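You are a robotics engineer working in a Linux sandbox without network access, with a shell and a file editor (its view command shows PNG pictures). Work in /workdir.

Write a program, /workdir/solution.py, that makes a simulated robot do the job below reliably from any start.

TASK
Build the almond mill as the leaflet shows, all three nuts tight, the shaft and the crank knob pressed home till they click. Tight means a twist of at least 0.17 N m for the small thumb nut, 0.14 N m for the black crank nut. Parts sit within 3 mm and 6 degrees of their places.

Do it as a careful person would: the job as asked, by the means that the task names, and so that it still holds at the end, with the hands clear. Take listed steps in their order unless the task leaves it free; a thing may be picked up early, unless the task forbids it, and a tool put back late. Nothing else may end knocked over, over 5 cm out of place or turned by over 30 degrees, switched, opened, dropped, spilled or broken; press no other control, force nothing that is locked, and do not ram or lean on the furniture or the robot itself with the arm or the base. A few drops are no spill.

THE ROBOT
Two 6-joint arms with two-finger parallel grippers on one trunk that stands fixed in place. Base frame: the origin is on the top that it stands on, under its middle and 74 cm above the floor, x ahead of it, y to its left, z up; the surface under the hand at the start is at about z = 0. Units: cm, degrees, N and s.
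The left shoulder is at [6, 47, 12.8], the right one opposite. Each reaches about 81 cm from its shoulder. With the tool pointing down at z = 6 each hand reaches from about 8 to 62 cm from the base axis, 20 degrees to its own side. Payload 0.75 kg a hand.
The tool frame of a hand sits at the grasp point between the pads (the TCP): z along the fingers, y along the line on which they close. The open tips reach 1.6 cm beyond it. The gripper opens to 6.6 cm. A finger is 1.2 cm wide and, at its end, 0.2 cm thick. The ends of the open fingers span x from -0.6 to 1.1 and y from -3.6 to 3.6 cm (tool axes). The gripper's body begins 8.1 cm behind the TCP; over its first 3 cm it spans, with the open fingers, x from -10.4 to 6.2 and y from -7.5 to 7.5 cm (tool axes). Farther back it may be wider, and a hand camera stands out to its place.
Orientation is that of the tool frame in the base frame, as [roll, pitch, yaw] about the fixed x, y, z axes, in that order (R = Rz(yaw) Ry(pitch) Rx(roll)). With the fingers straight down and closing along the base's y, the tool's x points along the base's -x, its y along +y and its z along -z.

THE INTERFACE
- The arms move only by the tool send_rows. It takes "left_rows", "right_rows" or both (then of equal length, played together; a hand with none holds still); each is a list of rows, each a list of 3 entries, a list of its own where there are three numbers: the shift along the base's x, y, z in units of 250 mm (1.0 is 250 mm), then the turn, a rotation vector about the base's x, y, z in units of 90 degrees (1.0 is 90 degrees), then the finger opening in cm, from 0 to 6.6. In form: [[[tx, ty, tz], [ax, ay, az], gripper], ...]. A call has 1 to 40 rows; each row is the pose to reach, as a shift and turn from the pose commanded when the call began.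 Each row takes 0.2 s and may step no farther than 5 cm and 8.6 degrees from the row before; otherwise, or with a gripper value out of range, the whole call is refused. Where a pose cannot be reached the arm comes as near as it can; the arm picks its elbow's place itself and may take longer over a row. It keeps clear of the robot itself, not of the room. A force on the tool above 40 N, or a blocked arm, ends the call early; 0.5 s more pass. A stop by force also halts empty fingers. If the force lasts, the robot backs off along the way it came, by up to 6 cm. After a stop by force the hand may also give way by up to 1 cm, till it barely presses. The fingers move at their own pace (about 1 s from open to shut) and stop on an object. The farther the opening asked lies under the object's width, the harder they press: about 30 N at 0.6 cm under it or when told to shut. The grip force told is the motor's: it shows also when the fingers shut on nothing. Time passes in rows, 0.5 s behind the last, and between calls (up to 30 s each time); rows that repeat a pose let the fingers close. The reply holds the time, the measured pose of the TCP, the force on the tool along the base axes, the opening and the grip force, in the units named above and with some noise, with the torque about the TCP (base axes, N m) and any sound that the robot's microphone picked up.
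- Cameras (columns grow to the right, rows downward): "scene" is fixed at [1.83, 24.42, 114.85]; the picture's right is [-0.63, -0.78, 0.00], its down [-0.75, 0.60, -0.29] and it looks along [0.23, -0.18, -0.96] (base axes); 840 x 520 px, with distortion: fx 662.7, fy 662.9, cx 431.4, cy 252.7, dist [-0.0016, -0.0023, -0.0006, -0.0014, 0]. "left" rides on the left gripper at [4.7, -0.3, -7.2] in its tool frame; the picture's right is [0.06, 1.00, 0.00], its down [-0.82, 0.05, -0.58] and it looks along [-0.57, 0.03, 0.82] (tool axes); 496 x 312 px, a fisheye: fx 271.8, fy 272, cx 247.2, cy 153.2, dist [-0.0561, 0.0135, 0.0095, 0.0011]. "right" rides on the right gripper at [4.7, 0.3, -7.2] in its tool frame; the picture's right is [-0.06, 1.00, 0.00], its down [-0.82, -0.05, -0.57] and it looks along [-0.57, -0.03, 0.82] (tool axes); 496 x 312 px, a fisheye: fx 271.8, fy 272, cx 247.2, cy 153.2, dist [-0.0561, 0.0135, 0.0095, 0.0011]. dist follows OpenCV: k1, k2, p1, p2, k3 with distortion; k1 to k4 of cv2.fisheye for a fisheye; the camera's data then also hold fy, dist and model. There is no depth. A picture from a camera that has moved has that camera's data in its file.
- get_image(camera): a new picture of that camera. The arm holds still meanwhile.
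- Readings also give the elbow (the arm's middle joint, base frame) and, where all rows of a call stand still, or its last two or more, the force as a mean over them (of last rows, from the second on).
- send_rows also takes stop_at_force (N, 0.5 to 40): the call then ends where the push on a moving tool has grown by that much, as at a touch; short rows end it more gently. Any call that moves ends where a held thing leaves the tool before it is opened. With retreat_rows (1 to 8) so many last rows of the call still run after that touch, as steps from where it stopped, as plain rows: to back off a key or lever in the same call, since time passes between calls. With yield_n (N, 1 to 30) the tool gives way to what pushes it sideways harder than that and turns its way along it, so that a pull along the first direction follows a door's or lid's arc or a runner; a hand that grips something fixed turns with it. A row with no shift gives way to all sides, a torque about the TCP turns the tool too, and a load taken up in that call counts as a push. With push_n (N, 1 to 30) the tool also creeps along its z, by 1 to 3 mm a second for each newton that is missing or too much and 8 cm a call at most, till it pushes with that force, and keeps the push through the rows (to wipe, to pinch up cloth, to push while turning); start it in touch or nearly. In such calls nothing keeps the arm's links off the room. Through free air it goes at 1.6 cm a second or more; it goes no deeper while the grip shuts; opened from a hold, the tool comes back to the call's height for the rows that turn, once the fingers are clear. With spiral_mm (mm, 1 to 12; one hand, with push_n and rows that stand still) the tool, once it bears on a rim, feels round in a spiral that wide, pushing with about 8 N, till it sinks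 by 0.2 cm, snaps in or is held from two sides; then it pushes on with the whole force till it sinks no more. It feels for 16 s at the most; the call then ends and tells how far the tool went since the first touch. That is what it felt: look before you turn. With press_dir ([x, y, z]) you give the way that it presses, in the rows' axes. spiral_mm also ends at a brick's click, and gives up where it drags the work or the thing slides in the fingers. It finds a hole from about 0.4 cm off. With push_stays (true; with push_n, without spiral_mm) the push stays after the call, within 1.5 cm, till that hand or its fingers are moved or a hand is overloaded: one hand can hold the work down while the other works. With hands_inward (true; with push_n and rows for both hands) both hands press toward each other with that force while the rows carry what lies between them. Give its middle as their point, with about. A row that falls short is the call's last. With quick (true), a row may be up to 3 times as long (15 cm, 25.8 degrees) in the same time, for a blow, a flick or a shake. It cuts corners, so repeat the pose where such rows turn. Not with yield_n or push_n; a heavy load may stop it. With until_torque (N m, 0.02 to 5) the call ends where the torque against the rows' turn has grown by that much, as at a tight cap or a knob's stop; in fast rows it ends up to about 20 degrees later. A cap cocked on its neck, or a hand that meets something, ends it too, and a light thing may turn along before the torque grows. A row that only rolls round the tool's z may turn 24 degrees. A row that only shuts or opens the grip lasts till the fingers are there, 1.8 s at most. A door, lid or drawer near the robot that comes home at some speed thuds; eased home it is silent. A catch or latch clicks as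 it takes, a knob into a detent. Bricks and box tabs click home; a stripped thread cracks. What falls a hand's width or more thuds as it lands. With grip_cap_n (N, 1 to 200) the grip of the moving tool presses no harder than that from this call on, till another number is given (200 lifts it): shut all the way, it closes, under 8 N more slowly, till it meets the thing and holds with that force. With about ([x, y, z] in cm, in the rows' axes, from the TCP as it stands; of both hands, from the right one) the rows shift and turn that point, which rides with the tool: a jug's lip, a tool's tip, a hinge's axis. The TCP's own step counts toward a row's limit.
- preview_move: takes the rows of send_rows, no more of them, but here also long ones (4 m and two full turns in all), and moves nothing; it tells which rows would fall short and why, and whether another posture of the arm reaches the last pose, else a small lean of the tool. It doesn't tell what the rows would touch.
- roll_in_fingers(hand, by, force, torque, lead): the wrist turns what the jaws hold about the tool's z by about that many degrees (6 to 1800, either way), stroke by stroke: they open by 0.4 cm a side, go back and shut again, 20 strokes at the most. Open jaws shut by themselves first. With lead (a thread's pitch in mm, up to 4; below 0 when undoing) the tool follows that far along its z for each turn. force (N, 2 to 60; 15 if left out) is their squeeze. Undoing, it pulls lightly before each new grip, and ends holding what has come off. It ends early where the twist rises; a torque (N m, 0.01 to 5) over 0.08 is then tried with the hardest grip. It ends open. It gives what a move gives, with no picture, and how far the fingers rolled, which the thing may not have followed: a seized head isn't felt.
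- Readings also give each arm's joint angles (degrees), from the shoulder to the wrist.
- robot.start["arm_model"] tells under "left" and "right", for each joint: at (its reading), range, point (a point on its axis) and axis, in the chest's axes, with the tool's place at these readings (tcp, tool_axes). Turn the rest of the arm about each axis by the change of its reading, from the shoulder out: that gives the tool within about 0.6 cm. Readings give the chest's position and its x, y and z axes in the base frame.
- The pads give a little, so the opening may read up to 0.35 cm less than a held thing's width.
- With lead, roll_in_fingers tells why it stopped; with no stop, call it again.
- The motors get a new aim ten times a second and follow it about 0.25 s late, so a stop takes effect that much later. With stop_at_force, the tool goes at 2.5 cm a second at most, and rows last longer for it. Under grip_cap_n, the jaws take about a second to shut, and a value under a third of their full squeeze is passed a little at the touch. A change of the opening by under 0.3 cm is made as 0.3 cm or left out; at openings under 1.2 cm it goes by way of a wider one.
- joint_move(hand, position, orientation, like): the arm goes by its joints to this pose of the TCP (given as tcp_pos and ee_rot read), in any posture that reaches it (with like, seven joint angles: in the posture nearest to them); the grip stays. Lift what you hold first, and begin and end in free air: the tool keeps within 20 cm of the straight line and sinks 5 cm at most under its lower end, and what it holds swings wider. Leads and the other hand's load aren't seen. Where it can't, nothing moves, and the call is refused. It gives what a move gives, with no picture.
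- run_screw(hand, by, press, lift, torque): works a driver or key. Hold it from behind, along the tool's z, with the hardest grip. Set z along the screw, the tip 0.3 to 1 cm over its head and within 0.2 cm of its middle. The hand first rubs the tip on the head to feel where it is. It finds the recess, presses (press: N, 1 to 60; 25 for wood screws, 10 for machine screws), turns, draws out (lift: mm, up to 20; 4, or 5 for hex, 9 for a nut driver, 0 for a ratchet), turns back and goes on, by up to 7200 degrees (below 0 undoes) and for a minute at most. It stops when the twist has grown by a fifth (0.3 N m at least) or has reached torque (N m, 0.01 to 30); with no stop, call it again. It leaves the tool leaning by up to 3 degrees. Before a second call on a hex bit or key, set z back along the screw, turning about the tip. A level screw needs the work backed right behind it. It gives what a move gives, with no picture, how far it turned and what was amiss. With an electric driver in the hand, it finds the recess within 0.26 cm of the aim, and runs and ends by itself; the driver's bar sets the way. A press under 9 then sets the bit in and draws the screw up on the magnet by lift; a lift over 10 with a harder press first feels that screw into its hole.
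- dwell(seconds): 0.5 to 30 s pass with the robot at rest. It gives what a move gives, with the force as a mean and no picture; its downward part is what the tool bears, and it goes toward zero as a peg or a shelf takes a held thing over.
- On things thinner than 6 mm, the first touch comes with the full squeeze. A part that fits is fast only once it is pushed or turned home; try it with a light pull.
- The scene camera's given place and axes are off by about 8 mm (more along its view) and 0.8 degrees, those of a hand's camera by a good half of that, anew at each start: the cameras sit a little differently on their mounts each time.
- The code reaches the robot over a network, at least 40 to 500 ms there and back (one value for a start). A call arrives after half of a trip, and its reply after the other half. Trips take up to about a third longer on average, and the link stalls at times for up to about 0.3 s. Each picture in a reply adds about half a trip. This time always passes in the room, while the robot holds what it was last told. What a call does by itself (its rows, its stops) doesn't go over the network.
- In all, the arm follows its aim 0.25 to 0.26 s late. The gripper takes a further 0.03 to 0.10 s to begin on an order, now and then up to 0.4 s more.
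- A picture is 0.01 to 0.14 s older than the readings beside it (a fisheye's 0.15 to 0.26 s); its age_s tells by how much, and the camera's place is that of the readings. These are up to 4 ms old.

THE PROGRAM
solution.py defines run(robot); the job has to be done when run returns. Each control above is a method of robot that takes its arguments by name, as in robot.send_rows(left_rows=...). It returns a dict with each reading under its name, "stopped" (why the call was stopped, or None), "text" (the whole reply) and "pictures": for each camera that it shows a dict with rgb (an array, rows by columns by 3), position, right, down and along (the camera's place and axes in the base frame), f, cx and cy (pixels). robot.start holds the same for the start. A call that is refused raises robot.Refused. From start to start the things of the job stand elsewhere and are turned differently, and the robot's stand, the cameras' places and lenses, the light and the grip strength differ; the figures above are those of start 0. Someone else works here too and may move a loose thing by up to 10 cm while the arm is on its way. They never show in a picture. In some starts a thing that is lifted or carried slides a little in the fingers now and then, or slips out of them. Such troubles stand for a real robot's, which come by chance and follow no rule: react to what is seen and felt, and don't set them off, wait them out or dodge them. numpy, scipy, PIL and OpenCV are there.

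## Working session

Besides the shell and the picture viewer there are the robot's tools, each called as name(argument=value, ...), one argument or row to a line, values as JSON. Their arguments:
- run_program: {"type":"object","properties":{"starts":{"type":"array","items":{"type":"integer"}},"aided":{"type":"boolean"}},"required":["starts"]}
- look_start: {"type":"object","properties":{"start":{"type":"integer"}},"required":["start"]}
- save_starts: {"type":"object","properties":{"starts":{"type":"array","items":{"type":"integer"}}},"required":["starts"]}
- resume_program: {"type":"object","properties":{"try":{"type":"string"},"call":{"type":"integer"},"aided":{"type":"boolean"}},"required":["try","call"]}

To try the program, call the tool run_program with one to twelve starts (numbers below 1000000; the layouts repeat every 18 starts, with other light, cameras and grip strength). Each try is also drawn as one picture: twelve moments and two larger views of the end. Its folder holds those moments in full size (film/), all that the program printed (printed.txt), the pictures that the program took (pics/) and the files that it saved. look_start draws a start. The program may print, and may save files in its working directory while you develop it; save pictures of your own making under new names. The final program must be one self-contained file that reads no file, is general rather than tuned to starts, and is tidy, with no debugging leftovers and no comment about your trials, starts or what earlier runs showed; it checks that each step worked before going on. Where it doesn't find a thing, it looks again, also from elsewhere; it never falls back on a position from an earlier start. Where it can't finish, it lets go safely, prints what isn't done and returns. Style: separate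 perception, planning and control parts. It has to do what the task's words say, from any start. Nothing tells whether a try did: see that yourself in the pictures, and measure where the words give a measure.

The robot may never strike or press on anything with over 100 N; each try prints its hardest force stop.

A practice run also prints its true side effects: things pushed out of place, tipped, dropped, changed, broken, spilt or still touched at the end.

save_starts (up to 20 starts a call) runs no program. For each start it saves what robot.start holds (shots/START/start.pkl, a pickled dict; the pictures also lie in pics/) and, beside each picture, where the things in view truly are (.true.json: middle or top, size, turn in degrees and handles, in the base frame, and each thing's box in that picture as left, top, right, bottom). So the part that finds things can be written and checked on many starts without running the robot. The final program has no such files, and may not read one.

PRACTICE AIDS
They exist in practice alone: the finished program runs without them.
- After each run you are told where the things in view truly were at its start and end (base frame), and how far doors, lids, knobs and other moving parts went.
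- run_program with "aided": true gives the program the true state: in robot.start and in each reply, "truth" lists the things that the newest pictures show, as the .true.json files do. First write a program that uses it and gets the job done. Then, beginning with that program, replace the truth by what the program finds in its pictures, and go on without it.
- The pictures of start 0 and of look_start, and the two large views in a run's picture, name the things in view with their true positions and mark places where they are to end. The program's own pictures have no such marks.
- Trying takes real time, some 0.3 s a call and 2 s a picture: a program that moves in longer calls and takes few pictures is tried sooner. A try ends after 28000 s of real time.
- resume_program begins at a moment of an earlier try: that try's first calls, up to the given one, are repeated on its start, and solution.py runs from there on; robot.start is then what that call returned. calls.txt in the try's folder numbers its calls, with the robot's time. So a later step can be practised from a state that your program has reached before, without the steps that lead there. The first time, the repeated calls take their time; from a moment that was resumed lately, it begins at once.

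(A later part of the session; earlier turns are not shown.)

```bash
cd /workdir; cat dev/src/17_parts.py dev/src/18_leaflet.py dev/src/30_plan.py
```

```text
@dataclass(frozen=True)
class Grip:
    """A way to hold a part: where the pads meet it, and how the tool stands there."""

    point: tuple
    width: float
    yaw: float = 0.0
    lean: float = 0.0
    spare: float = 1.6

    @property
    def opening(self):
        return min(WIDEST, self.width + self.spare)

    def tool(self, tilt):
        """The tool's pose in the part's axes, tilted about the line on which it closes."""
        sink = 0.6 * np.cos(np.radians(tilt)) + 0.55 * abs(np.sin(np.radians(tilt))) - 0.6
        return (shift(*self.point) @ turn_z(self.yaw) @ turn_x(self.lean) @ shift(z=sink)
                @ turn_y(-tilt) @ DOWN @ shift(*-PAD))


@dataclass(frozen=True, eq=False)
class Kind:
    """A kind of thing.

    period: the turn after which it looks the same; 0 if it is round.
    rest: how deep it stands in the rest without which it would fall over.
    """

    name: str
    look: tuple
    shape: Shape
    period: float = 0
    grips: tuple = ()
    rest: float = 0.0


def _base_shape():
    front = [(4.3, 4.3), (4.84, 4.3), (4.84, 4.78), (5.76, 4.78), (5.76, 4.3), (6.3, 4.3),
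             (6.3, 6.3), (4.3, 6.3)]
    back = front + [(4.3, 5.76), (4.78, 5.76), (4.78, 4.84), (4.3, 4.84)]
    posts = [Prism(np.array(back if y > 0 else front) * (x, y), 1.6, 6.6)
             for x in (-1, 1) for y in (-1, 1)]
    studs = [Lathe([(0, 6.6), (0.29, 6.6), (0.29, 8.85), (0, 8.85)], a, a) for a in (-5.5, 5.5)]
    return Shape(block(-7.72, 7.72, -7.72, 7.72, 0.35, 1.6), *posts, *studs)


def _drawer_shape():
    walls = [(-4.1, -4.7), (-3.6, -4.7), (-3.6, 5.0), (3.6, 5.0), (3.6, -4.7), (4.1, -4.7),
             (4.1, 5.5), (-4.1, 5.5)]
    return Shape(Prism(walls, 0, 4.0), block(-4.1, 4.1, -5.5, -4.7, 0, 4.7),
                 block(-3.6, 3.6, -4.7, 5.0, 0, 0.5))


def _flanged(bore, neck, neck_height, radius, height):
    return Shape(Lathe([(bore, 0), (neck, 0), (neck, neck_height), (radius, neck_height),
                        (radius, height), (bore, height)]))


def _tube(bore, radius, bottom, top):
    return Lathe([(bore, bottom), (radius, bottom), (radius, top), (bore, top)])


def _both_ways(point, width, yaw=0.0, lean=0.0, spare=1.6):
    return Grip(point, width, yaw, lean, spare), Grip(point, width, yaw + 180, -lean, spare)


# Looks from above: how much lighter, redder and yellower than the table.
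BLACK, SILVER, GREEN = (-0.6, 0, -0.04), (0.1, 0, -0.02), (-0.5, -0.33, 0)
BRASS, COPPER = (-0.28, 0.18, 0.65), (-0.3, 0.33, 0.45)
BEECH, WALNUT = (-0.4, 0.24, 0.35), (-0.85, 0.2, 0.18)

BASE = Kind("mill base", BLACK, _base_shape(), 360)
PANEL = Kind("side panel", BEECH, Shape(block(-4.7, 4.7, -0.4, 0.4, 0, 5.0)), 180,
             _both_ways((0, 0, 3.8), 0.8, spare=1.3), rest=1.0)
DRAWER = Kind("meal drawer", BEECH, _drawer_shape(), 360, _both_ways((0, -5.1, 3.8), 0.8))
DECK = Kind("green deck plate", GREEN,
            Shape(block(-6.7, 6.7, -6.7, 6.7, 0, 1.0,
                        [(5.5, 5.5, 0.33), (-5.5, -5.5, 0.33), (0, 0, 1.85)]),
                  _tube(2.36, 2.89, 1.0, 2.2), _tube(0.5, 0.86, 0.5, 1.6)), 180,
            (Grip((0, 0, 1.8), 5.8, -45),))
THUMB_NUT = Kind("small thumb nut", BRASS, _flanged(0.3, 0.6, 0.58, 1.23, 1.5),
                 grips=(Grip((-0.2, 0, 1.0), 2.5),))
THREAD = [(0.39, height) for height in np.arange(9.92, 11.1, 0.125)]
SHAFT = Kind("mill shaft", SILVER,
             Shape(Lathe([(0, 0), (0.39, 0), *THREAD, (0.28, 11.3), (0, 11.3)])),
             grips=(Grip((0, 0, 4.9), 0.8, spare=2.0),), rest=2.1)
CONE = Kind("cone burr", BLACK,
            Shape(Lathe([(0.44, 0), (1.4, 0), (0.9, 1.2), (0.9, 2.1), (0.44, 2.1)])),
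            grips=(Grip((0, 0, 1.9), 1.8),))
RING = Kind("ring burr", BLACK, Shape(_tube(1.73, 2.28, 0, 2.2)), grips=(Grip((0, 0, 1.95), 4.6),))
WORM = Kind("feed worm", SILVER,
            Shape(Lathe([(0.44, 0.05), (1.0, 0.05), (1.0, 2.0), (0.85, 2.2), (0.44, 2.2)])),
            grips=(Grip((0, 0, 1.4), 2.0),))
HOPPER = Kind("copper hopper", COPPER,
              Shape(Lathe([(2.37, 0), (2.68, 0), (2.68, 1.37), (4.6, 4.22), (4.6, 4.8),
                           (4.23, 4.8), (4.23, 4.28), (2.37, 1.41)])),
              grips=_both_ways((0, 4.42, 4.85), 0.35))
BRIDGE = Kind("black bridge", BLACK,
              Shape(block(-5.27, 5.27, -1.2, 1.2, 0.5, 1.3, [(0, 0, 0.75)]),
                    block(-5.27, -4.78, -1.2, 1.2, 0, 0.5), block(4.78, 5.27, -1.2, 1.2, 0, 0.5)),
              180, (Grip((0, 0, 1.05), 2.4),))
BUSH = Kind("brass bush", BRASS, _flanged(0.46, 0.68, 0.75, 1.18, 1.5),
            grips=(Grip((0, 0, 1.45), 2.35),))
CRANK = Kind("mill crank", SILVER,
             Shape(_tube(0.46, 1.14, 0, 1.17), block(0.85, 7.8, -0.78, 0.78, 0, 0.68),
                   Lathe([(0, 0.68), (0.34, 0.68), (0.34, 2.25), (0, 2.25)], 6.95)),
             360, _both_ways((2.3, 0, 0.75), 1.6))
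SPACER = Kind("copper spacer", COPPER, Shape(_tube(0.47, 1.08, 0, 0.8)), grips=(Grip((0, 0, 0.75), 2.2),))
CRANK_NUT = Kind("black crank nut", BLACK, _flanged(0.44, 0.78, 0.58, 1.38, 1.45),
                 grips=(Grip((-0.2, 0, 1.0), 2.8),))
KNOB_PROFILE = np.array([(0, 0), (1.07, 0), (1.07, 1.6), (1.38, 2.07), (1.38, 3.08), (0.9, 3.6),
                         (0, 3.6)])
KNOB = Kind("crank knob", WALNUT, Shape(Lathe(KNOB_PROFILE)), grips=(Grip((0, 0, 2.55), 2.8),))
CRANK_WITH_KNOB = Shape(*CRANK.shape.solids[:2], Lathe(KNOB_PROFILE + (0, 0.75), 6.95))
FITTED_CRANK = replace(CRANK, grips=_both_ways((3.6, 0, 0.75), 1.6, spare=1.8))
POST = Kind("corner post", BLACK, Shape(block(-1, 1, -1, 1, 1.6, 6.6)), 90, (Grip((0, 0, 4), 2.0),))
RACK = Kind("panel rack", BEECH,
            Shape(*(block(-3.5, 3.5, a, b, 0, 1.4)
                    for a, b in ((-5.6, -4.53), (-3.47, -0.53), (0.53, 3.47), (4.53, 5.6)))), 180)
HOLDER = Kind("shaft holder", BEECH, Shape(_tube(0.48, 1.89, 0, 2.6)))
PEG = Kind("peg rest", BEECH, Shape(Lathe([(0, 0), (1.6, 0), (1.6, 0.4), (0.33, 0.4), (0.33, 1.15),
                                    (0, 1.15)])))
MAST = Kind("robot's mast", BLACK, Shape(_tube(0, 5.0, 0, 7), _tube(0, 3.5, 7, 60)))
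STAND = Kind("arm's stand", BLACK, Shape(_tube(0, 10.3, 0, 2), _tube(0, 6.5, 2, 18)))

# Rests are found together with the parts that stand in them.
FULL_RACK = Kind("rack of panels", BEECH,
                 Shape(*RACK.shape.solids,
                       *(block(-4.7, 4.7, y - 0.4, y + 0.4, 0.4, 5.4) for y in (-4, 0, 4))), 180)
FULL_HOLDER = Kind("shaft in its holder", BEECH,
                   Shape(*HOLDER.shape.solids, _tube(0, 0.39, 0.4, 11.8)))
CONTENTS = {FULL_RACK: [(RACK, shift())] + [(PANEL, shift(0, y, 0.4)) for y in (-4, 0, 4)],
            FULL_HOLDER: [(HOLDER, shift()), (SHAFT, shift(z=0.5))]}


@dataclass(eq=False)
class Thing:
    """A thing on the table, where it was last seen."""

    kind: Kind
    pose: np.ndarray
    fitted: bool = False

    @property
    def body(self):
        return self.kind.shape, self.pose


@dataclass(frozen=True, eq=False)
class Step:
    """One step of the leaflet: a part, the part that guides it, and its seat in that one's axes.

    entry: the height above the seat at which the close fit begins.
    rise: the height above the seat at which the part is clear of the mill.
    leeway: how far from its seat the part may be left.
    stop: the height above the seat from which on the part is caught, and may be let go.
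    thrust: how the hand bears on the top of a part that has to click home.
    pinch: how the fingers squeeze a part and its guide till it clicks home.
    torque: the twist that makes a nut tight, in N m.
    """

    kind: Kind
    guide: Kind
    seat: np.ndarray
    entry: float
    rise: float
    leeway: float = 0.35
    stop: float = 0.4
    thrust: Grip = None
    pinch: Grip = None
    torque: float = 0.0

    @property
    def drops_in(self):
        return not (self.thrust or self.pinch or self.torque)


def _on_shaft(kind, height, **finish):
    entry = SHAFT.shape.height - height
    return Step(kind, SHAFT, shift(z=height), entry, entry, **finish)


# Degrees by which the crank hangs down in the play that its nut leaves.
CRANK_DROOP = 2
CRANK_STEP = _on_shaft(CRANK, 8.14)
LEAFLET = [
    Step(PANEL, BASE, upright((0, 5.3, 1.6)), 4.9, 5.0),
    Step(PANEL, BASE, upright((5.3, 0, 1.6), 90), 4.9, 5.0),
    Step(PANEL, BASE, upright((-5.3, 0, 1.6), 90), 4.9, 5.0),
    Step(DRAWER, BASE, shift(0, -0.75, 1.6), 5.0, 5.0, leeway=0.12),
    Step(DECK, BASE, shift(z=6.6), 2.4, 2.4),
    Step(THUMB_NUT, DECK, shift(5.5, 5.5, 1.0), 1.25, 1.25, stop=0.85, torque=0.17),
    Step(THUMB_NUT, DECK, shift(-5.5, -5.5, 1.0), 1.25, 1.25, stop=0.85, torque=0.17),
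    Step(SHAFT, DECK, shift(z=0.45), 1.15, 2.0, stop=0.75, thrust=Grip((0, 0, 2.4), 0.8, spare=3.2)),
    _on_shaft(CONE, 1.2),
    Step(RING, DECK, shift(z=1.0), 1.2, 10.9, stop=0.72),
    _on_shaft(WORM, 3.25),
    Step(HOPPER, DECK, shift(z=2.2), 1.0, 9.7),
    Step(BRIDGE, SHAFT, shift(z=6.07), 4.85, 5.4, leeway=0.09),
    _on_shaft(BUSH, 6.64),
    CRANK_STEP,
    _on_shaft(SPACER, 9.34),
    _on_shaft(CRANK_NUT, 10.14, stop=0.98, torque=0.14),
    Step(KNOB, CRANK, shift(6.95, 0, 0.7), 1.55, 1.55, stop=0.65, pinch=Grip((0, 0, 1.6), 4.4)),
]


# ======================================================================================
# PLANNING
# ======================================================================================

FARTHEST = 0.985
# How far arm and hand may stand out sideways beyond the shoulder, where no camera looks.
OVERHANG = 11.5
# With its hand nearer to the shoulder than this, the robot may find its own body in the way.
NEAREST = 19.0
# How far before a thing a level hand stops to look at it.
STANDOFF = 6.0
FITTER = "left"
TILTS = (0, 7, -7, 15, -15, 25, -25, 35, -35, 45, -45)


@dataclass
class Choice:
    """A grip with its tilt, the tool's pose for it, and how much speaks against it."""

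    cost: float
    hand: str
    grip: Grip
    tilt: float
    tool: np.ndarray

    @property
    def stance(self):
        """The tool's pose in the part's axes."""
        return self.grip.tool(self.tilt)


NO_CHOICE = Choice(np.inf, None, None, 0, None)


class Planner:
    """Chooses grips, places and ways that the arms reach and that touch nothing."""

    def __init__(self, kinematics, things):
        self.kinematics, self.things = kinematics, things
        self.clutter = lambda points: np.zeros(len(points))
        self.nearest = NEAREST - 2

    def posture_cost(self, hand, tool, roll=100):
        arm = self.kinematics[hand]
        angles = arm.solve(tool)
        if angles is None:
            return np.inf
        room = np.minimum(angles - arm.limits[:, 0], arm.limits[:, 1] - angles)
        stretch = norm(arm.wrist(tool)) / (arm.upper + arm.fore)
        if (room.min() < 5 or stretch > FARTHEST or angles[4] < 15 or abs(angles[3]) > roll
                or angles[2] > 152 or arm.hand_gap(tool) < self.nearest
                or max(arm.overhang(angles), arm.hand_overhang(tool)) > OVERHANG):
            return np.inf
        return (max(0, stretch - 0.89) ** 2 * 400 + max(0, 35 - angles[4]) / 20
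                + max(0, 20 - room.min()) / 15 + abs(angles[5]) / 400 + abs(angles[3]) / 200
                + max(0, arm.overhang(angles) - OVERHANG + 2) / 2
                + max(0, NEAREST - arm.hand_gap(tool)) ** 2 / 2)

    def contact_cost(self, points, margin, ignored=()):
        """Grows as the points come nearer than the margin to a thing."""
        gaps = []
        for thing in self.things:
            shape, pose = thing.body
            near = norm(points[:, :2] - pose[:2, 3]) < shape.radius + margin + 1
            if near.any() and thing not in ignored:
                gaps.append(shape.clearance(apply(inverse(pose), points[near])).min())
        return float(np.sum(np.maximum(0, 1 - np.array(gaps) / margin) ** 2))

    def tool_cost(self, hand, tool, opening, rise, ignored=()):
        """What speaks against a tool pose and against the way straight up from it."""
        cost = max(self.posture_cost(hand, tool), self.posture_cost(hand, raised(tool, rise)))
        if not np.isfinite(cost):
            return cost
        body, fingers = apply(tool, HAND_POINTS), apply(tool, both_fingers(FINGER_POINTS, opening))
        mill = [thing for thing in self.things if thing.fitted]
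        return (cost + 6 * self.contact_cost(body, 1.5, mill) + 2 * self.contact_cost(body, 0.1)
                + 3 * self.contact_cost(fingers, 0.8, [*ignored, *mill])
                + 6 * max(0, 1.5 - body[:, 2].min()) ** 2
                + 6 * self.clutter(np.vstack([body, fingers])).max())

    def best_turn(self, hand, kind, pose, held, opening, rise, ignored=(), liking=None):
        """The best tool pose, with its cost, among the turns that leave a part looking alike."""
        options = []
        for yaw in np.arange(0, 360, kind.period or 15):
            tool = pose @ turn_z(yaw) @ held
            cost = self.tool_cost(hand, tool, opening, rise, ignored)
            options.append((cost + (liking(tool) if liking else 0), tool))
        return min(options, key=first)

    def transfer(self, hand, thing, goal, rise, tilt_cost=0.12):
        """The best grip with which one hand takes a thing from its place to a goal."""
        best = NO_CHOICE
        for tilt, grip in itertools.product(TILTS, thing.kind.grips):
            cost = abs(tilt) * tilt_cost
            if cost < best.cost:
                held = grip.tool(tilt)
                taking, tool = self.best_turn(hand, thing.kind, thing.pose, held, grip.opening,
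                                              4.0, [thing])
                cost += taking
            if cost < best.cost:
                cost += self.best_turn(hand, thing.kind, goal, held, grip.width + 0.8, rise,
                                       [thing])[0]
            if cost < best.cost:
                best = Choice(cost, hand, grip, tilt, tool)
        return best

    def pinch(self, thing, grip, guide):
        """The best way for a level hand to take a thing and its guide between its fingers."""
        best = NO_CHOICE
        points = np.vstack([HAND_POINTS, both_fingers(FINGER_POINTS, WIDEST)])
        for hand, lean, yaw in itertools.product(HANDS, (90, -90), range(0, 360, 10)):
            grip = replace(grip, lean=lean, yaw=yaw)
            way = [thing.pose @ grip.tool(0) @ shift(z=-back) for back in (0, STANDOFF / 2, STANDOFF)]
            cost = max(self.posture_cost(hand, tool, roll=150) for tool in (*way, raised(way[-1], 8)))
            if cost < best.cost:
                swept = np.vstack([apply(tool, points) for tool in way])
                cost += 8 * (self.contact_cost(swept, 1.5, [thing, guide]) + self.clutter(swept).max())
            if cost < best.cost:
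                best = Choice(cost, hand, grip, 0, way[0])
        return best

    def free_spots(self, thing, hand):
        """Places where a hand can set a thing down for the fitting hand, the best first."""
        spots = np.array([(x, y, 0.0) for x in range(14, 46, 2) for y in range(-8, 46, 2)])
        shape, room = thing.kind.shape, np.full(len(spots), 5.0)
        radius = norm(shape.hull[:, :2] - shape.middle[:2]).max()
        for other in self.things:
            if other is not thing:
                clearance = other.kind.shape.clearance(apply(inverse(other.pose), spots + UP / 2))
                room = np.minimum(room, clearance - radius - min(other.kind.shape.height, 10) / 4)
        reaches = np.array([norm(spots[:, :2] - self.kinematics[name].shoulder[:2])
                            for name in (hand, FITTER)])
        costs = (norm(spots - thing.pose[:3, 3]) / 15 + (5 - room) ** 2 / 5
                 + np.maximum(0, np.abs(reaches - 43) - 11).sum(0))
        usable = (room > 0) & (self.clutter(spots) < 0.1)
        while usable.any():
            spot = spots[np.where(usable, costs, np.inf).argmin()]
            usable &= norm(spots - spot) > 4
            yield upright(spot, yaw_of(thing.pose)) @ shift(*-shape.middle[:2])

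    def staging(self, thing):
        """A choice and a free place that bring a thing to where the fitting hand can take it."""
        best = (np.inf, NO_CHOICE, None)
        for rank, *spots in zip(range(4), *(self.free_spots(thing, hand) for hand in HANDS)):
            for hand, spot in zip(HANDS, spots) if best[0] > rank else ():
                choice = self.transfer(hand, thing, spot, 3.0, tilt_cost=0.05)
                best = min(best, (choice.cost + 0.3 * rank, choice, spot), key=first)
        return best[1:]

    def delivery(self, thing, goal, rise):
        """How to take a thing toward its goal: a choice, and a place if it has to stop between."""
        direct = self.transfer(FITTER, thing, goal, rise)
        if direct.cost > 0.8 and not thing.kind.rest:
            staged, spot = self.staging(thing)
            if np.isfinite(staged.cost):
                second = self.transfer(FITTER, Thing(thing.kind, spot), goal, rise)
                if staged.cost + second.cost + 0.5 < direct.cost:
                    return staged, spot
        return direct, None

    def slide(self, base):
        """A post by which to draw the base nearer, and the shift; none if it stands near enough."""
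        arm = self.kinematics[FITTER]
        posts = sorted((base.pose @ shift(x, y) for x in (-5.3, 5.3) for y in (-5.3, 5.3)),
                       key=lambda post: norm(post[:3, 3] - arm.shoulder))
        if norm(arm.wrist(raised(posts[-1] @ DOWN, 10))) < 0.955 * (arm.upper + arm.fore):
            return None, None
        toward = unit((arm.shoulder - base.pose[:3, 3]) * (1, 1, 0))
        foot = apply(base.pose, grid(((-7.8, 7.8), (-7.8, 7.8), (0.5, 0.5)), 0.8))
        shifts = [length * apply(turn_z(angle), toward)
                  for length in (4.2, 3.6, 3.0, 2.4) for angle in range(-50, 51, 10)]
        best = max(shifts, key=lambda step: step @ toward - 4 * self.contact_cost(foot + step, 1.0, [base]))
        return Thing(POST, posts[0]), shift(*best)

    def vantage(self, hands, point, distance, liking=None):
        """A hand and a tool pose from which its camera has a point between the open fingers."""
        best = (np.inf, None, None)
        for tilt, hand, yaw in itertools.product((10, -10, 30, -25), hands, range(0, 360, 20)):
            tool = shift(*point) @ turn_z(yaw) @ turn_y(tilt) @ DOWN @ shift(0.4 * distance - 3, 0, -distance)
            cost = abs(tilt - 10) / 40 + (liking(tool) if liking else 0)
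            if cost < best[0]:
                best = min(best, (cost + self.tool_cost(hand, tool, WIDEST, 0), hand, tool),
                           key=first)
        return best[1:]

    def overview(self, hand, tool, turns=(75, -75, 45, -45, 0)):
        """A pose above a tool pose at which the open hand, turned aside, is clear of all things."""
        options = []
        for turn, rise in itertools.product(turns, np.arange(3, 13, 1.5)):
            pose = self.within_reach(hand, raised(tool, rise) @ turn_z(turn))
            points = apply(pose, np.vstack([both_fingers(FINGER_POINTS, WIDEST), HAND_POINTS]))
            options.append((self.contact_cost(points, 1.5) + self.clutter(points).max() + rise / 100
                            - abs(turn) / 400 + min(self.posture_cost(hand, pose), 20) / 10, pose))
        return min(options, key=first)[1]

    def twist_range(self, hand, tool, opening):
        """The longest span of the last joint's angles in which the hand touches nothing."""
        arm = self.kinematics[hand]
        angles = arm.solve(tool)

        def free(twist_angle):
            points = apply(arm.forward(np.r_[angles[:5], twist_angle]),
                           np.vstack([HAND_POINTS, both_fingers(FINGER_ROOT, opening)]))
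            return self.contact_cost(points, 1.0) == 0

        twists = np.linspace(*(arm.limits[5] + (22, -22)), 32)
        span = max((list(run) for clear, run in itertools.groupby(twists, free) if clear),
                   key=len, default=twists)
        return span[0], span[-1]

    def within_reach(self, hand, tool):
        """The pose, moved to or from the shoulder as far as the arm needs it."""
        arm = self.kinematics[hand]
        wrist = arm.wrist(tool)
        allowed = np.sqrt(max((FARTHEST * (arm.upper + arm.fore)) ** 2 - wrist[2] ** 2, 1))
        tool = shift(*unit(wrist[:2]) * min(0, allowed - norm(wrist[:2]))) @ tool
        while ((angles := arm.solve(tool))[1] < 0 and arm.overhang(angles) > OVERHANG
               or arm.hand_gap(tool) < self.nearest + 2.5):
            tool = shift(*unit(wrist[:2]) / 4) @ tool
        tool = arm.forward(np.clip(angles, arm.limits[:, 0] + 3, arm.limits[:, 1] - 3))
        return shift(y=np.sign(arm.shoulder[1]) * min(0, OVERHANG - arm.hand_overhang(tool))) @ tool

    def route(self, hand, start, end, opening, load=None, ignored=()):
        """Poses that lead up, across and down; load: points carried, in the tool's axes."""
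        arm = self.kinematics[hand]
        points = np.vstack([HAND_POINTS[::3], both_fingers(FINGER_POINTS[::2], opening)]
                           + ([] if load is None else [load]))
        options = []
        lowest = min(start[2, 3], end[2, 3])
        for level in np.arange(lowest, max(lowest + 4, 36), 2.5):
            ends = [[self.within_reach(hand, raised(pose, rise))
                     for rise in np.linspace(0, max(0, level - pose[2, 3]), 6)]
                    for pose in (start, end)]
            here, there = (arm.solve(column[-1]) for column in ends)
            count = int(np.abs((there - here) * (1, 1, 1, 0.5, 0.5, 0.3)).max() / 2.5) + 3
            across = [self.within_reach(hand, arm.forward(angles))
                      for angles in np.linspace(here, there, count)]
            swept = np.vstack([apply(pose, points) for pose in across])
            cost = (self.contact_cost(swept, 3.0, ignored) + self.clutter(swept).max()
                    + max(0, 3 - swept[:, 2].min()))
            options.append((cost + 0.004 * level, ends[0] + across + ends[1][::-1]))
            if cost < 0.01:
                break
        return min(options, key=first)[1]
```

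```bash
cd /workdir; cat dev/src/00_geometry.py dev/src/10_solids.py dev/src/20_view.py
```

```text
"""Builds the almond mill of the leaflet with two soft arms and their hand cameras.

The file has five parts: geometry and models, perception, planning, control, and the job.
Lengths are in cm, angles in degrees, and poses are 4 x 4 matrices in the robot's base frame.
"""
import itertools
from contextlib import suppress
from dataclasses import dataclass, field, replace
from functools import cached_property

import cv2
import numpy as np
from numpy.linalg import inv as inverse
from scipy.ndimage import map_coordinates
from scipy.optimize import least_squares, linear_sum_assignment
from scipy.spatial import ConvexHull
from scipy.spatial.transform import Rotation

# ======================================================================================
# GEOMETRY AND MODELS
# ======================================================================================

HANDS = ("left", "right")
UP = np.array([0.0, 0.0, 1.0])
DOWN = np.diag([-1.0, 1.0, -1.0, 1.0])


def first(option):
    return option[0]


def shift(x=0.0, y=0.0, z=0.0):
    pose = np.eye(4)
    pose[:3, 3] = x, y, z
    return pose


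def _turn(angle, i, j):
    pose = np.eye(4)
    c, s = np.cos(np.radians(angle)), np.sin(np.radians(angle))
    pose[i, i], pose[i, j], pose[j, i], pose[j, j] = c, -s, s, c
    return pose


def turn_x(angle):
    return _turn(angle, 1, 2)


def turn_y(angle):
    return _turn(angle, 2, 0)


def turn_z(angle):
    return _turn(angle, 0, 1)


def make_pose(position, rotation):
    pose = np.eye(4)
    pose[:3, :3], pose[:3, 3] = rotation, position
    return pose


def apply(pose, points):
    return np.asarray(points, float) @ pose[:3, :3].T + pose[:3, 3]


def twist(six):
    """The pose made of a shift and a rotation vector."""
    return make_pose(six[:3], cv2.Rodrigues(np.radians(np.asarray(six[3:], float)))[0])


def rotation_between(start, end):
    return Rotation.from_matrix(end[:3, :3] @ start[:3, :3].T).as_rotvec(degrees=True)


def blend(start, end, share):
    turned = twist([0, 0, 0, *(rotation_between(start, end) * share)]) @ start
    return make_pose(start[:3, 3] + share * (end[:3, 3] - start[:3, 3]), turned[:3, :3])


def raised(pose, height):
    return shift(z=height) @ pose


def heading(vector):
    return float(np.degrees(np.arctan2(vector[1], vector[0])))


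def yaw_of(pose):
    return heading(pose[:3, 0])


def tilt_of(pose):
    return float(np.degrees(np.arccos(np.clip(pose[2, 2], -1, 1))))


def upright(position, yaw=0.0):
    return shift(*position) @ turn_z(yaw)


def wrap(angle, period=360.0):
    return (angle + period / 2) % period - period / 2


def norm(vectors):
    return np.linalg.norm(vectors, axis=-1)


def unit(vectors):
    return vectors / np.maximum(norm(vectors), 1e-9)[..., None]


def flat_distance(a, b):
    return float(norm(a[:2, 3] - b[:2, 3]))


def circle(radius, count, z=0.0):
    angles = np.arange(count) * 2 * np.pi / count
    return np.c_[radius * np.cos(angles), radius * np.sin(angles), np.full(count, z)]


class Prism:
    """A polygon drawn up from one height to another, with round holes (x, y, radius)."""

    def __init__(self, corners, bottom, top, holes=()):
        self.corners = np.array(corners, float)
        self.bottom, self.top, self.holes = bottom, top, holes
        self.sides = np.roll(self.corners, -1, 0) - self.corners

    def edges(self, eye, spacing):
        """Points along the edges, and the edges' directions there."""
        lines, rings = [], []
        for corner, side in zip(self.corners, self.sides):
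            lines.append(((*corner, self.bottom), (*corner, self.top)))
            lines += [((*corner, z), (*(corner + side), z)) for z in (self.bottom, self.top)]
        for x, y, radius in self.holes:
            rings += [((x, y, z), radius) for z in (self.bottom, self.top)]
        return _sample_edges(lines, rings, spacing)

    def crossings(self, origins, rays):
        """Distances at which the rays meet each face; NaN where they miss it."""
        offset = self.corners[None] - origins[:, None, :2]
        across = rays[:, 0:1] * self.sides[:, 1] - rays[:, 1:2] * self.sides[:, 0] + 1e-12
        far = (offset[..., 0] * self.sides[:, 1] - offset[..., 1] * self.sides[:, 0]) / across
        along = (offset[..., 0] * rays[:, 1:2] - offset[..., 1] * rays[:, 0:1]) / across
        z = origins[:, 2:] + far * rays[:, 2:]
        hit = (along >= 0) & (along <= 1) & (z >= self.bottom) & (z <= self.top)
        found = [np.where(hit, far, np.nan)]
        for level in (self.bottom, self.top):
            far = (level - origins[:, 2:]) / (rays[:, 2:] + 1e-12)
            inside = self._covers(origins[:, :2] + far * rays[:, :2])
            found.append(np.where(inside[:, None], far, np.nan))
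        return np.hstack(found)

    def _covers(self, points):
        offset = points[:, None] - self.corners[None]
        share = offset[..., 1] / (self.sides[:, 1] + 1e-12)
        crossed = (share >= 0) & (share < 1) & (offset[..., 0] < share * self.sides[:, 0])
        inside = crossed.sum(1) % 2 == 1
        for x, y, radius in self.holes:
            inside &= norm(points - (x, y)) > radius
        return inside

    def hull(self):
        return np.array([(*c, z) for c in self.corners for z in (self.bottom, self.top)])

    def excess(self, points):
        """How far the points lie outside the bounding box, along each of its axes."""
        hull = self.hull()
        return np.maximum(hull.min(0) - points, points - hull.max(0))


class Lathe:
    """A closed profile of (radius, height) points, turned about an upright axis."""

    def __init__(self, profile, x=0.0, y=0.0):
        self.profile = np.array(profile, float)
        self.centre = np.array([x, y, 0.0])
        self.steps = np.roll(self.profile, -1, 0) - self.profile

    def edges(self, eye, spacing):
        """Points along the rims and along the outline seen from the eye, with directions."""
        eye = eye - self.centre
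        lines = []
        for (r, z), (dr, dz) in zip(self.profile, self.steps):
            if abs(dz) < 0.1 or r + dr / 2 < 0.01:
                continue
            cosine = (r + dr / dz * (eye[2] - z)) / max(norm(eye[:2]), 1e-6)
            for side in (-1, 1) if abs(cosine) < 1 else ():
                angle = np.arctan2(eye[1], eye[0]) + side * np.arccos(cosine)
                out = np.array([np.cos(angle), np.sin(angle), 0.0])
                start = self.centre + out * r + UP * z
                lines.append((start, start + out * dr + UP * dz))
        rings = [(self.centre + UP * z, r) for r, z in self.profile if r > 0]
        return _sample_edges(lines, rings, spacing)

    def crossings(self, origins, rays):
        """Distances at which the rays meet each face; NaN where they miss it."""
        origins = origins - self.centre
        found = []
        for (r, z), (dr, dz) in zip(self.profile, self.steps):
            if r + dr / 2 < 0.01:
                continue
            if abs(dz) < 1e-6:
                far = (z - origins[:, 2]) / (rays[:, 2] + 1e-12)
                share = (norm(origins[:, :2] + far[:, None] * rays[:, :2]) - r) / dr
                found.append(np.where((share >= 0) & (share <= 1), far, np.nan))
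                continue
            radius, growth = r + dr / dz * (origins[:, 2] - z), dr / dz * rays[:, 2]
            a = (rays[:, :2] ** 2).sum(1) - growth ** 2 + 1e-12
            b = (rays[:, :2] * origins[:, :2]).sum(1) - radius * growth
            square = b * b - a * ((origins[:, :2] ** 2).sum(1) - radius ** 2)
            for sign in (-1, 1):
                far = (sign * np.sqrt(np.abs(square)) - b) / a
                share = (origins[:, 2] + far * rays[:, 2] - z) / dz
                found.append(np.where((square > 0) & (share >= 0) & (share <= 1), far, np.nan))
        return np.array(found).T

    def hull(self):
        return np.vstack([circle(r, 12, z) for r, z in self.profile]) + self.centre

    def excess(self, points):
        """How far the points lie outside the bounding cylinder, across and along it."""
        (radius, top), bottom = self.profile.max(0), self.profile[:, 1].min()
        return np.c_[norm(points[:, :2] - self.centre[:2]) - radius,
                     np.maximum(bottom - points[:, 2], points[:, 2] - top)]


def _sample_edges(lines, rings, spacing):
    points, directions = [], []
    for start, end in np.array(lines, float).reshape(-1, 2, 3):
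        count = max(1, int(norm(end - start) / spacing))
        points.append(start + (end - start) * ((np.arange(count) + 0.5) / count)[:, None])
        directions.append(np.tile(unit(end - start), (count, 1)))
    for centre, radius in rings:
        out = circle(1.0, max(8, int(2 * np.pi * radius / spacing)))
        points.append(centre + out * radius)
        directions.append(np.c_[-out[:, 1], out[:, 0], out[:, 2]])
    return np.vstack(points), np.vstack(directions)


def block(x0, x1, y0, y1, bottom, top, holes=()):
    return Prism([(x0, y0), (x1, y0), (x1, y1), (x0, y1)], bottom, top, holes)


class Shape:
    """Solids that make up one part; its origin is in the middle of its foot.

    focus: the middle and the radius of a ball, outside of which its edges are left out.
    """

    def __init__(self, *solids, focus=((0, 0, 0), np.inf)):
        self.solids, self.focus = solids, focus
        self.hull = np.vstack([solid.hull() for solid in solids])
        self.low, self.high = self.hull.min(0), self.hull.max(0)
        self.middle = (self.low + self.high) / 2
        self.radius = float(norm(self.hull[:, :2]).max())
        self.height = float(self.high[2])

    def edges(self, eye, spacing):
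        edges = (solid.edges(eye, spacing) for solid in self.solids)
        points, directions = map(np.vstack, zip(*edges))
        keep = norm(points - self.focus[0]) < self.focus[1]
        return points[keep], directions[keep]

    def hides(self, points, eye):
        """Which of the points the shape keeps from the eye's sight."""
        rays, reach = unit(eye - points), norm(eye - points)
        hidden = np.zeros(len(points), bool)
        near = norm(np.cross(self.middle - points, rays)) < norm(self.high - self.middle)
        for solid in self.solids:
            test = np.flatnonzero(near & ~hidden)
            if len(test):
                far = solid.crossings(points[test], rays[test])
                hidden[test] = ((far > 0.06) & (far < reach[test, None])).any(1)
        return hidden

    def clearance(self, points):
        """Each point's distance from the shape's rough bounds; below zero inside them."""
        excesses = (solid.excess(points) for solid in self.solids)
        return np.min([norm(np.maximum(e, 0)) + np.minimum(e.max(1), 0) for e in excesses], 0)


# ======================================================================================
# PERCEPTION
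# ======================================================================================

EDGE_BINS = 8


@dataclass
class Calibration:
    """How an arm's joints and its camera truly sit, against what is read."""

    kinematics: Kinematics = None
    joints: np.ndarray = field(default_factory=lambda: np.zeros(6))
    mount: np.ndarray = field(default_factory=lambda: np.zeros(6))

    def correction(self, angles):
        """The pose that takes the tool from where it is read to where it is."""
        if self.kinematics is None:
            return np.eye(4)
        forward = self.kinematics.forward
        return forward(angles + self.joints) @ inverse(forward(angles))


class View:
    """A picture, with the camera's place and, for a hand camera, the hand's state."""

    def __init__(self, picture, calibration, angles=None, read_tool=None, opening=None):
        self.rgb = picture["rgb"]
        self.size = np.array(self.rgb.shape[1::-1])
        self.focal = np.array([picture["f"], picture.get("fy", picture["f"])])
        self.centre = np.array([picture["cx"], picture["cy"]])
        self.distortion = np.array(picture.get("dist", np.zeros(5)), float)
        self.fisheye = picture.get("model") == "fisheye"
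        axes = np.array([picture[name] for name in ("right", "down", "along")]).T
        place = picture["position"]
        if read_tool is not None:
            place = apply(read_tool, calibration.kinematics.camera)
        self.read_pose = make_pose(place, Rotation.from_matrix(axes).as_matrix())
        self.angles, self.read_tool, self.opening = angles, read_tool, opening
        self.calibrate(calibration)

    def calibrate(self, calibration):
        correction = calibration.correction(self.angles)
        self.pose = correction @ self.read_pose @ twist(calibration.mount)
        self.eye = self.pose[:3, 3]
        self.tool = None if self.read_tool is None else correction @ self.read_tool

    def project(self, points):
        local = (points - self.eye) @ self.pose[:3, :3]
        k = self.distortion
        if self.fisheye:
            radius = np.maximum(norm(local[..., :2]), 1e-9)
            angle = np.arctan2(radius, local[..., 2])
            scale = angle * np.polyval([*k[::-1], 1], angle ** 2) / radius
            return local[..., :2] * scale[..., None] * self.focal + self.centre
        flat = local[..., :2] / np.maximum(local[..., 2:], 1e-3)
        square = (flat ** 2).sum(-1, keepdims=True)
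        skew = 2 * (flat * k[[3, 2]]).sum(-1, keepdims=True)
        flat = flat * (1 + k[0] * square + k[1] * square ** 2 + skew) + square * k[[3, 2]]
        return flat * self.focal + self.centre

    def local_rays(self, pixels):
        flat = ((np.asarray(pixels, float) - self.centre) / self.focal).reshape(-1, 1, 2)
        lens = cv2.fisheye if self.fisheye else cv2
        flat = lens.undistortPoints(flat, np.eye(3), self.distortion).reshape(-1, 2)
        return unit(np.c_[flat, np.ones(len(flat))])

    def rays(self, pixels):
        return self.local_rays(pixels) @ self.pose[:3, :3].T

    def on_level(self, pixels, z):
        rays = self.rays(pixels)
        return self.eye + rays * ((z - self.eye[2]) / np.minimum(rays[:, 2:], -1e-3))

    def scale(self, point):
        """Pixels for each cm at that point."""
        return self.focal[0] / norm(point - self.eye)

    def behind_fingers(self, points, margin=0.08):
        hidden = np.zeros(len(points), bool)
        if self.tool is None:
            return hidden
        local = apply(inverse(self.tool), np.vstack([self.eye, points]))
        for side, planes in itertools.product((-1, 1), FINGER_HULLS):
            mirrored = local * (1, side, 1) - (0, self.opening / 2, 0)
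            heights = mirrored @ planes[:, :3].T + planes[:, 3] - margin
            slope = heights[1:] - heights[0] + 1e-12
            share = -heights[0] / slope
            enter = np.where(slope < 0, share, 0).max(1)
            leave = np.where(slope > 0, share, 1).min(1)
            hidden |= np.maximum(enter, 0) < np.minimum(leave, 1)
        return hidden

    def shows(self, points, margin=0.08):
        pixels = self.project(points)
        inside = ((pixels > 3) & (pixels < self.size - 4)).all(1)
        return inside & ~self.behind_fingers(points, margin)

    @cached_property
    def clear(self):
        """Mask of the pixels that the fingers leave free."""
        columns, rows = np.meshgrid(*(np.arange(1.5, n, 4) for n in self.size))
        points = self.eye + 30 * self.rays(np.c_[columns.ravel(), rows.ravel()])
        free = ~self.behind_fingers(points, 0.15).reshape(rows.shape)
        return cv2.resize(free.astype(np.float32), tuple(self.size)) > 0.9

    def covered_by(self, things):
        """Mask of the pixels within the things' convex outlines."""
        mask = np.zeros(self.size[::-1], np.uint8)
        for shape, pose in (thing.body for thing in things):
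            points = apply(pose, shape.edges(apply(inverse(pose), self.eye), 0.5)[0])
            points = points[unit(points - self.eye) @ self.pose[:3, 2] > 0.3]
            if len(points):
                cv2.fillConvexPoly(mask, cv2.convexHull(self.project(points).astype(np.int32)), 1)
        return mask > 0

    @cached_property
    def tones(self):
        """Log brightness and two log colour contrasts."""
        smooth = cv2.GaussianBlur(self.rgb.astype(np.float32), (0, 0), 0.7)
        red, green, blue = np.moveaxis(np.log(smooth + 20), 2, 0)
        return np.dstack([(red + green + blue) / 3, red - green, (red + green) / 2 - blue])

    @cached_property
    def table_tones(self):
        samples = self.tones[self.clear][::7]
        return np.median(samples[samples[:, 0] > np.percentile(samples[:, 0], 25)], axis=0)

    @cached_property
    def gradients(self):
        return [cv2.Scharr(self.tones, cv2.CV_32F, *order) / 32 for order in ((1, 0), (0, 1))]

    @cached_property
    def faint(self):
        """The edge strength that is hardly told from the picture's grain."""
        strength = np.sqrt(sum((g ** 2).sum(2) for g in self.gradients))
        return max(0.012, 3.0 * float(np.percentile(strength[self.clear], 35)))

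    @cached_property
    def edge_maps(self):
        """For each direction across an edge, how surely one runs through or by each pixel."""
        gx, gy = self.gradients
        total = (gx ** 2 + gy ** 2).sum(2) + 1e-9
        maps = []
        for angle in np.arange(EDGE_BINS) * np.pi / EDGE_BINS:
            c, s = float(np.cos(angle)), float(np.sin(angle))
            power = ((c * gx + s * gy) ** 2).sum(2)
            line = np.zeros((5, 5), np.uint8)
            dx, dy = round(2 * c), round(2 * s)
            cv2.line(line, (2 - dx, 2 - dy), (2 + dx, 2 + dy), 1)
            crest = power / (cv2.dilate(power, line) + 1e-9)
            sharp = (np.sqrt(power) - np.sqrt(cv2.erode(power, line))) ** 2
            sure = sharp / (sharp + self.faint ** 2 / 2) * crest ** 2 * (power / total) ** 3
            maps.append(np.maximum(sure, 0.7 * cv2.dilate(sure, np.ones((3, 3), np.uint8))))
        return np.array(maps)

    def edges_across(self, pixels, normals, reach):
        """Offsets along each normal at which edges cross it, and how sure each is."""
        steps = np.arange(-reach - 1, reach + 1.1, 0.5)
        spots = (pixels[:, None] + normals[:, None] * steps[:, None]).astype(np.float32)
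        along = (normals[:, None, ::-1] * (1, -1)).astype(np.float32)
        slope = sum(cv2.remap(g, spots + along * k, None, cv2.INTER_CUBIC) * n[:, None, None]
                    for g, n in zip(self.gradients, normals.T) for k in (-1, 0, 1))
        strength = norm(slope) / 3
        steepness = strength * np.exp(cv2.remap(self.tones, spots, None, cv2.INTER_CUBIC)[..., 0])
        before, here, after = steepness[:, :-2], steepness[:, 1:-1], steepness[:, 2:]
        peak = (here >= before) & (here > after)
        between = (before - after) / np.minimum(before - 2 * here + after, -1e-9) / 4
        sure = strength ** 2 / (strength ** 2 + (1.5 * self.faint) ** 2)
        return steps[1:-1] + between * peak, sure[:, 1:-1] * peak


@dataclass
class Outline:
    """The edges of a shape that a view shows: in the shape's axes and in the picture."""

    points: np.ndarray
    pixels: np.ndarray
    normals: np.ndarray

    @cached_property
    def weights(self):
        """Points count the more, the fewer others run their way."""
        rarity = (np.abs(self.normals @ self.normals.T) > 0.85).sum(1) ** -0.6
        return rarity * len(rarity) / max(rarity.sum(), 1e-9)


def outline(view, shape, pose, others=(), spacing=3.0):
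    """The edges in sight; others are (shape, pose) pairs that may stand before them."""
    eye = apply(inverse(pose), view.eye)
    points, directions = shape.edges(eye, spacing / view.scale(apply(pose, shape.middle)))
    placed = apply(pose, points)
    keep = np.flatnonzero(view.shows(placed))
    for body, place in ((shape, pose), *others):
        back = inverse(place)
        keep = keep[~body.hides(apply(back, placed[keep]), apply(back, view.eye))]
    pixels = view.project(placed[keep])
    along = unit(view.project(apply(pose, points[keep] + 0.01 * directions[keep])) - pixels)
    return Outline(points[keep], pixels, along[:, ::-1] * (1, -1))


def edge_support(view, edges, moves):
    """The share of an outline that lies on edges, for each move (moves x points x 2)."""
    angles = np.arctan2(edges.normals[:, 1], edges.normals[:, 0])
    bins = np.rint(angles / np.pi * EDGE_BINS).astype(int) % EDGE_BINS
    spots = np.clip(np.rint(edges.pixels + moves), 0, view.size - 1).astype(np.int32)
    return view.edge_maps[bins, spots[..., 1], spots[..., 0]] @ edges.weights / (len(bins) + 8)


def pixel_motion(view, edges, pose, pivot):
    """How each outline point moves in the picture with the six motions about a pivot."""
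    local = apply(inverse(pivot) @ pose, edges.points)
    moved = [apply(pivot @ twist(step), local) for step in np.eye(6) * 1e-3]
    return (view.project(np.array(moved)) - edges.pixels) / 1e-3


@dataclass
class Fit:
    """A pose found in pictures: the share of its edges seen there, and their number."""

    pose: np.ndarray
    support: float
    count: int


def refine(views, shape, pose, freedom, others=(), pivot=None, reach=4.0, carried=False):
    """Draws a shape onto the nearest edges of the views.

    freedom: how far the pose may be off, along and about the axes of the pivot, which is given
    in the shape's axes. A carried shape's pose is given in the tool's axes.
    """
    pivot = np.eye(4) if pivot is None else pivot
    stiffness = 1 / np.maximum(np.array(freedom, float), 1e-4) ** 2
    total, support, count = np.zeros(6), 0.0, 0
    for widths in ((reach / 2, reach / 3, reach / 4), (1.0, 0.8, 0.7), (0.7, 0.6, 0.6)):
        rows = []
        for view in views:
            placed = view.tool @ pose if carried else pose
            edges = outline(view, shape, placed, others)
            if len(edges.points):
                motion = pixel_motion(view, edges, placed, placed @ pivot)
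                rows.append(((motion * edges.normals).sum(2).T, edges.weights,
                             *view.edges_across(edges.pixels, edges.normals, np.ceil(reach))))
        if not rows:
            return Fit(pose, 0.0, 0)
        slopes, weights, offsets, sure = map(np.concatenate, zip(*rows))
        step = np.zeros(6)
        for width in np.repeat(widths, 3):
            belief = sure * np.exp(-0.5 * ((offsets - (slopes @ step)[:, None]) / width) ** 2)
            seen = belief.sum(1)
            aim = (belief * offsets).sum(1) / (seen + 1e-9)
            weighted = slopes.T * (seen / (seen + 0.25))
            step = np.linalg.solve(weighted @ slopes + np.diag(stiffness),
                                   weighted @ aim - stiffness * total)
        pose = pose @ pivot @ twist(step) @ inverse(pivot)
        total += step
        near = np.abs(offsets - (slopes @ step)[:, None]) < 1.1
        count = len(slopes)
        support = float((sure * near).max(1) @ weights / (count + 8))
    return Fit(pose, support, count)


def search(views, shape, poses, offsets, others=(), carried=False, keep=1, doubt=1e-9):
    """The best few of the poses, each shifted by its best offset, with their support.

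    doubt: a number of edge points counted as not found, against poses that are hardly in view.
    """
    found = []
    for pose in poses:
        support, weight = np.zeros(len(offsets)), doubt
        for view in views:
            frame = view.tool if carried else np.eye(4)
            edges = outline(view, shape, frame @ pose, others, spacing=4.0)
            if len(edges.points):
                pivot = frame @ shift(*pose[:3, 3])
                moves = np.tensordot(offsets, pixel_motion(view, edges, frame @ pose, pivot)[:3], 1)
                support += edge_support(view, edges, moves) * len(edges.points)
                weight += len(edges.points)
        for _ in range(keep):
            best = support.argmax()
            found.append((support[best] / weight, shift(*offsets[best]) @ pose))
            support[norm(offsets - offsets[best]) < 0.25] = 0
    return sorted(found, key=lambda entry: -entry[0])[:keep]


def offsets_within(step, x=0.0, y=0.0, z=0.0):
    axes = [np.arange(-round(reach / step), round(reach / step) + 1) * step for reach in (x, y, z)]
    return np.array(np.meshgrid(*axes)).reshape(3, -1).T


def locate(views, shape, pose, within, turn=0.0, others=(), lift=0.03, lean=0.05):
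    """Finds a standing shape within some cm and some degrees of a pose."""
    step = 1.5 / max(view.scale(pose[:3, 3]) for view in views)
    count = int(np.ceil(np.radians(turn) * shape.radius / step / 2.5))
    poses = [pose @ turn_z(yaw) for yaw in np.linspace(-turn, turn, 2 * count + 1)]
    found = search(views, shape, poses, offsets_within(step, within, within), others, keep=2)
    freedom = (1, 1, lift, lean, lean, 5 if turn else 0)
    fits = [refine(views, shape, guess, freedom, others) for _, guess in found]
    return max(fits, key=lambda fit: fit.support - 0.04 * flat_distance(fit.pose, pose))
```

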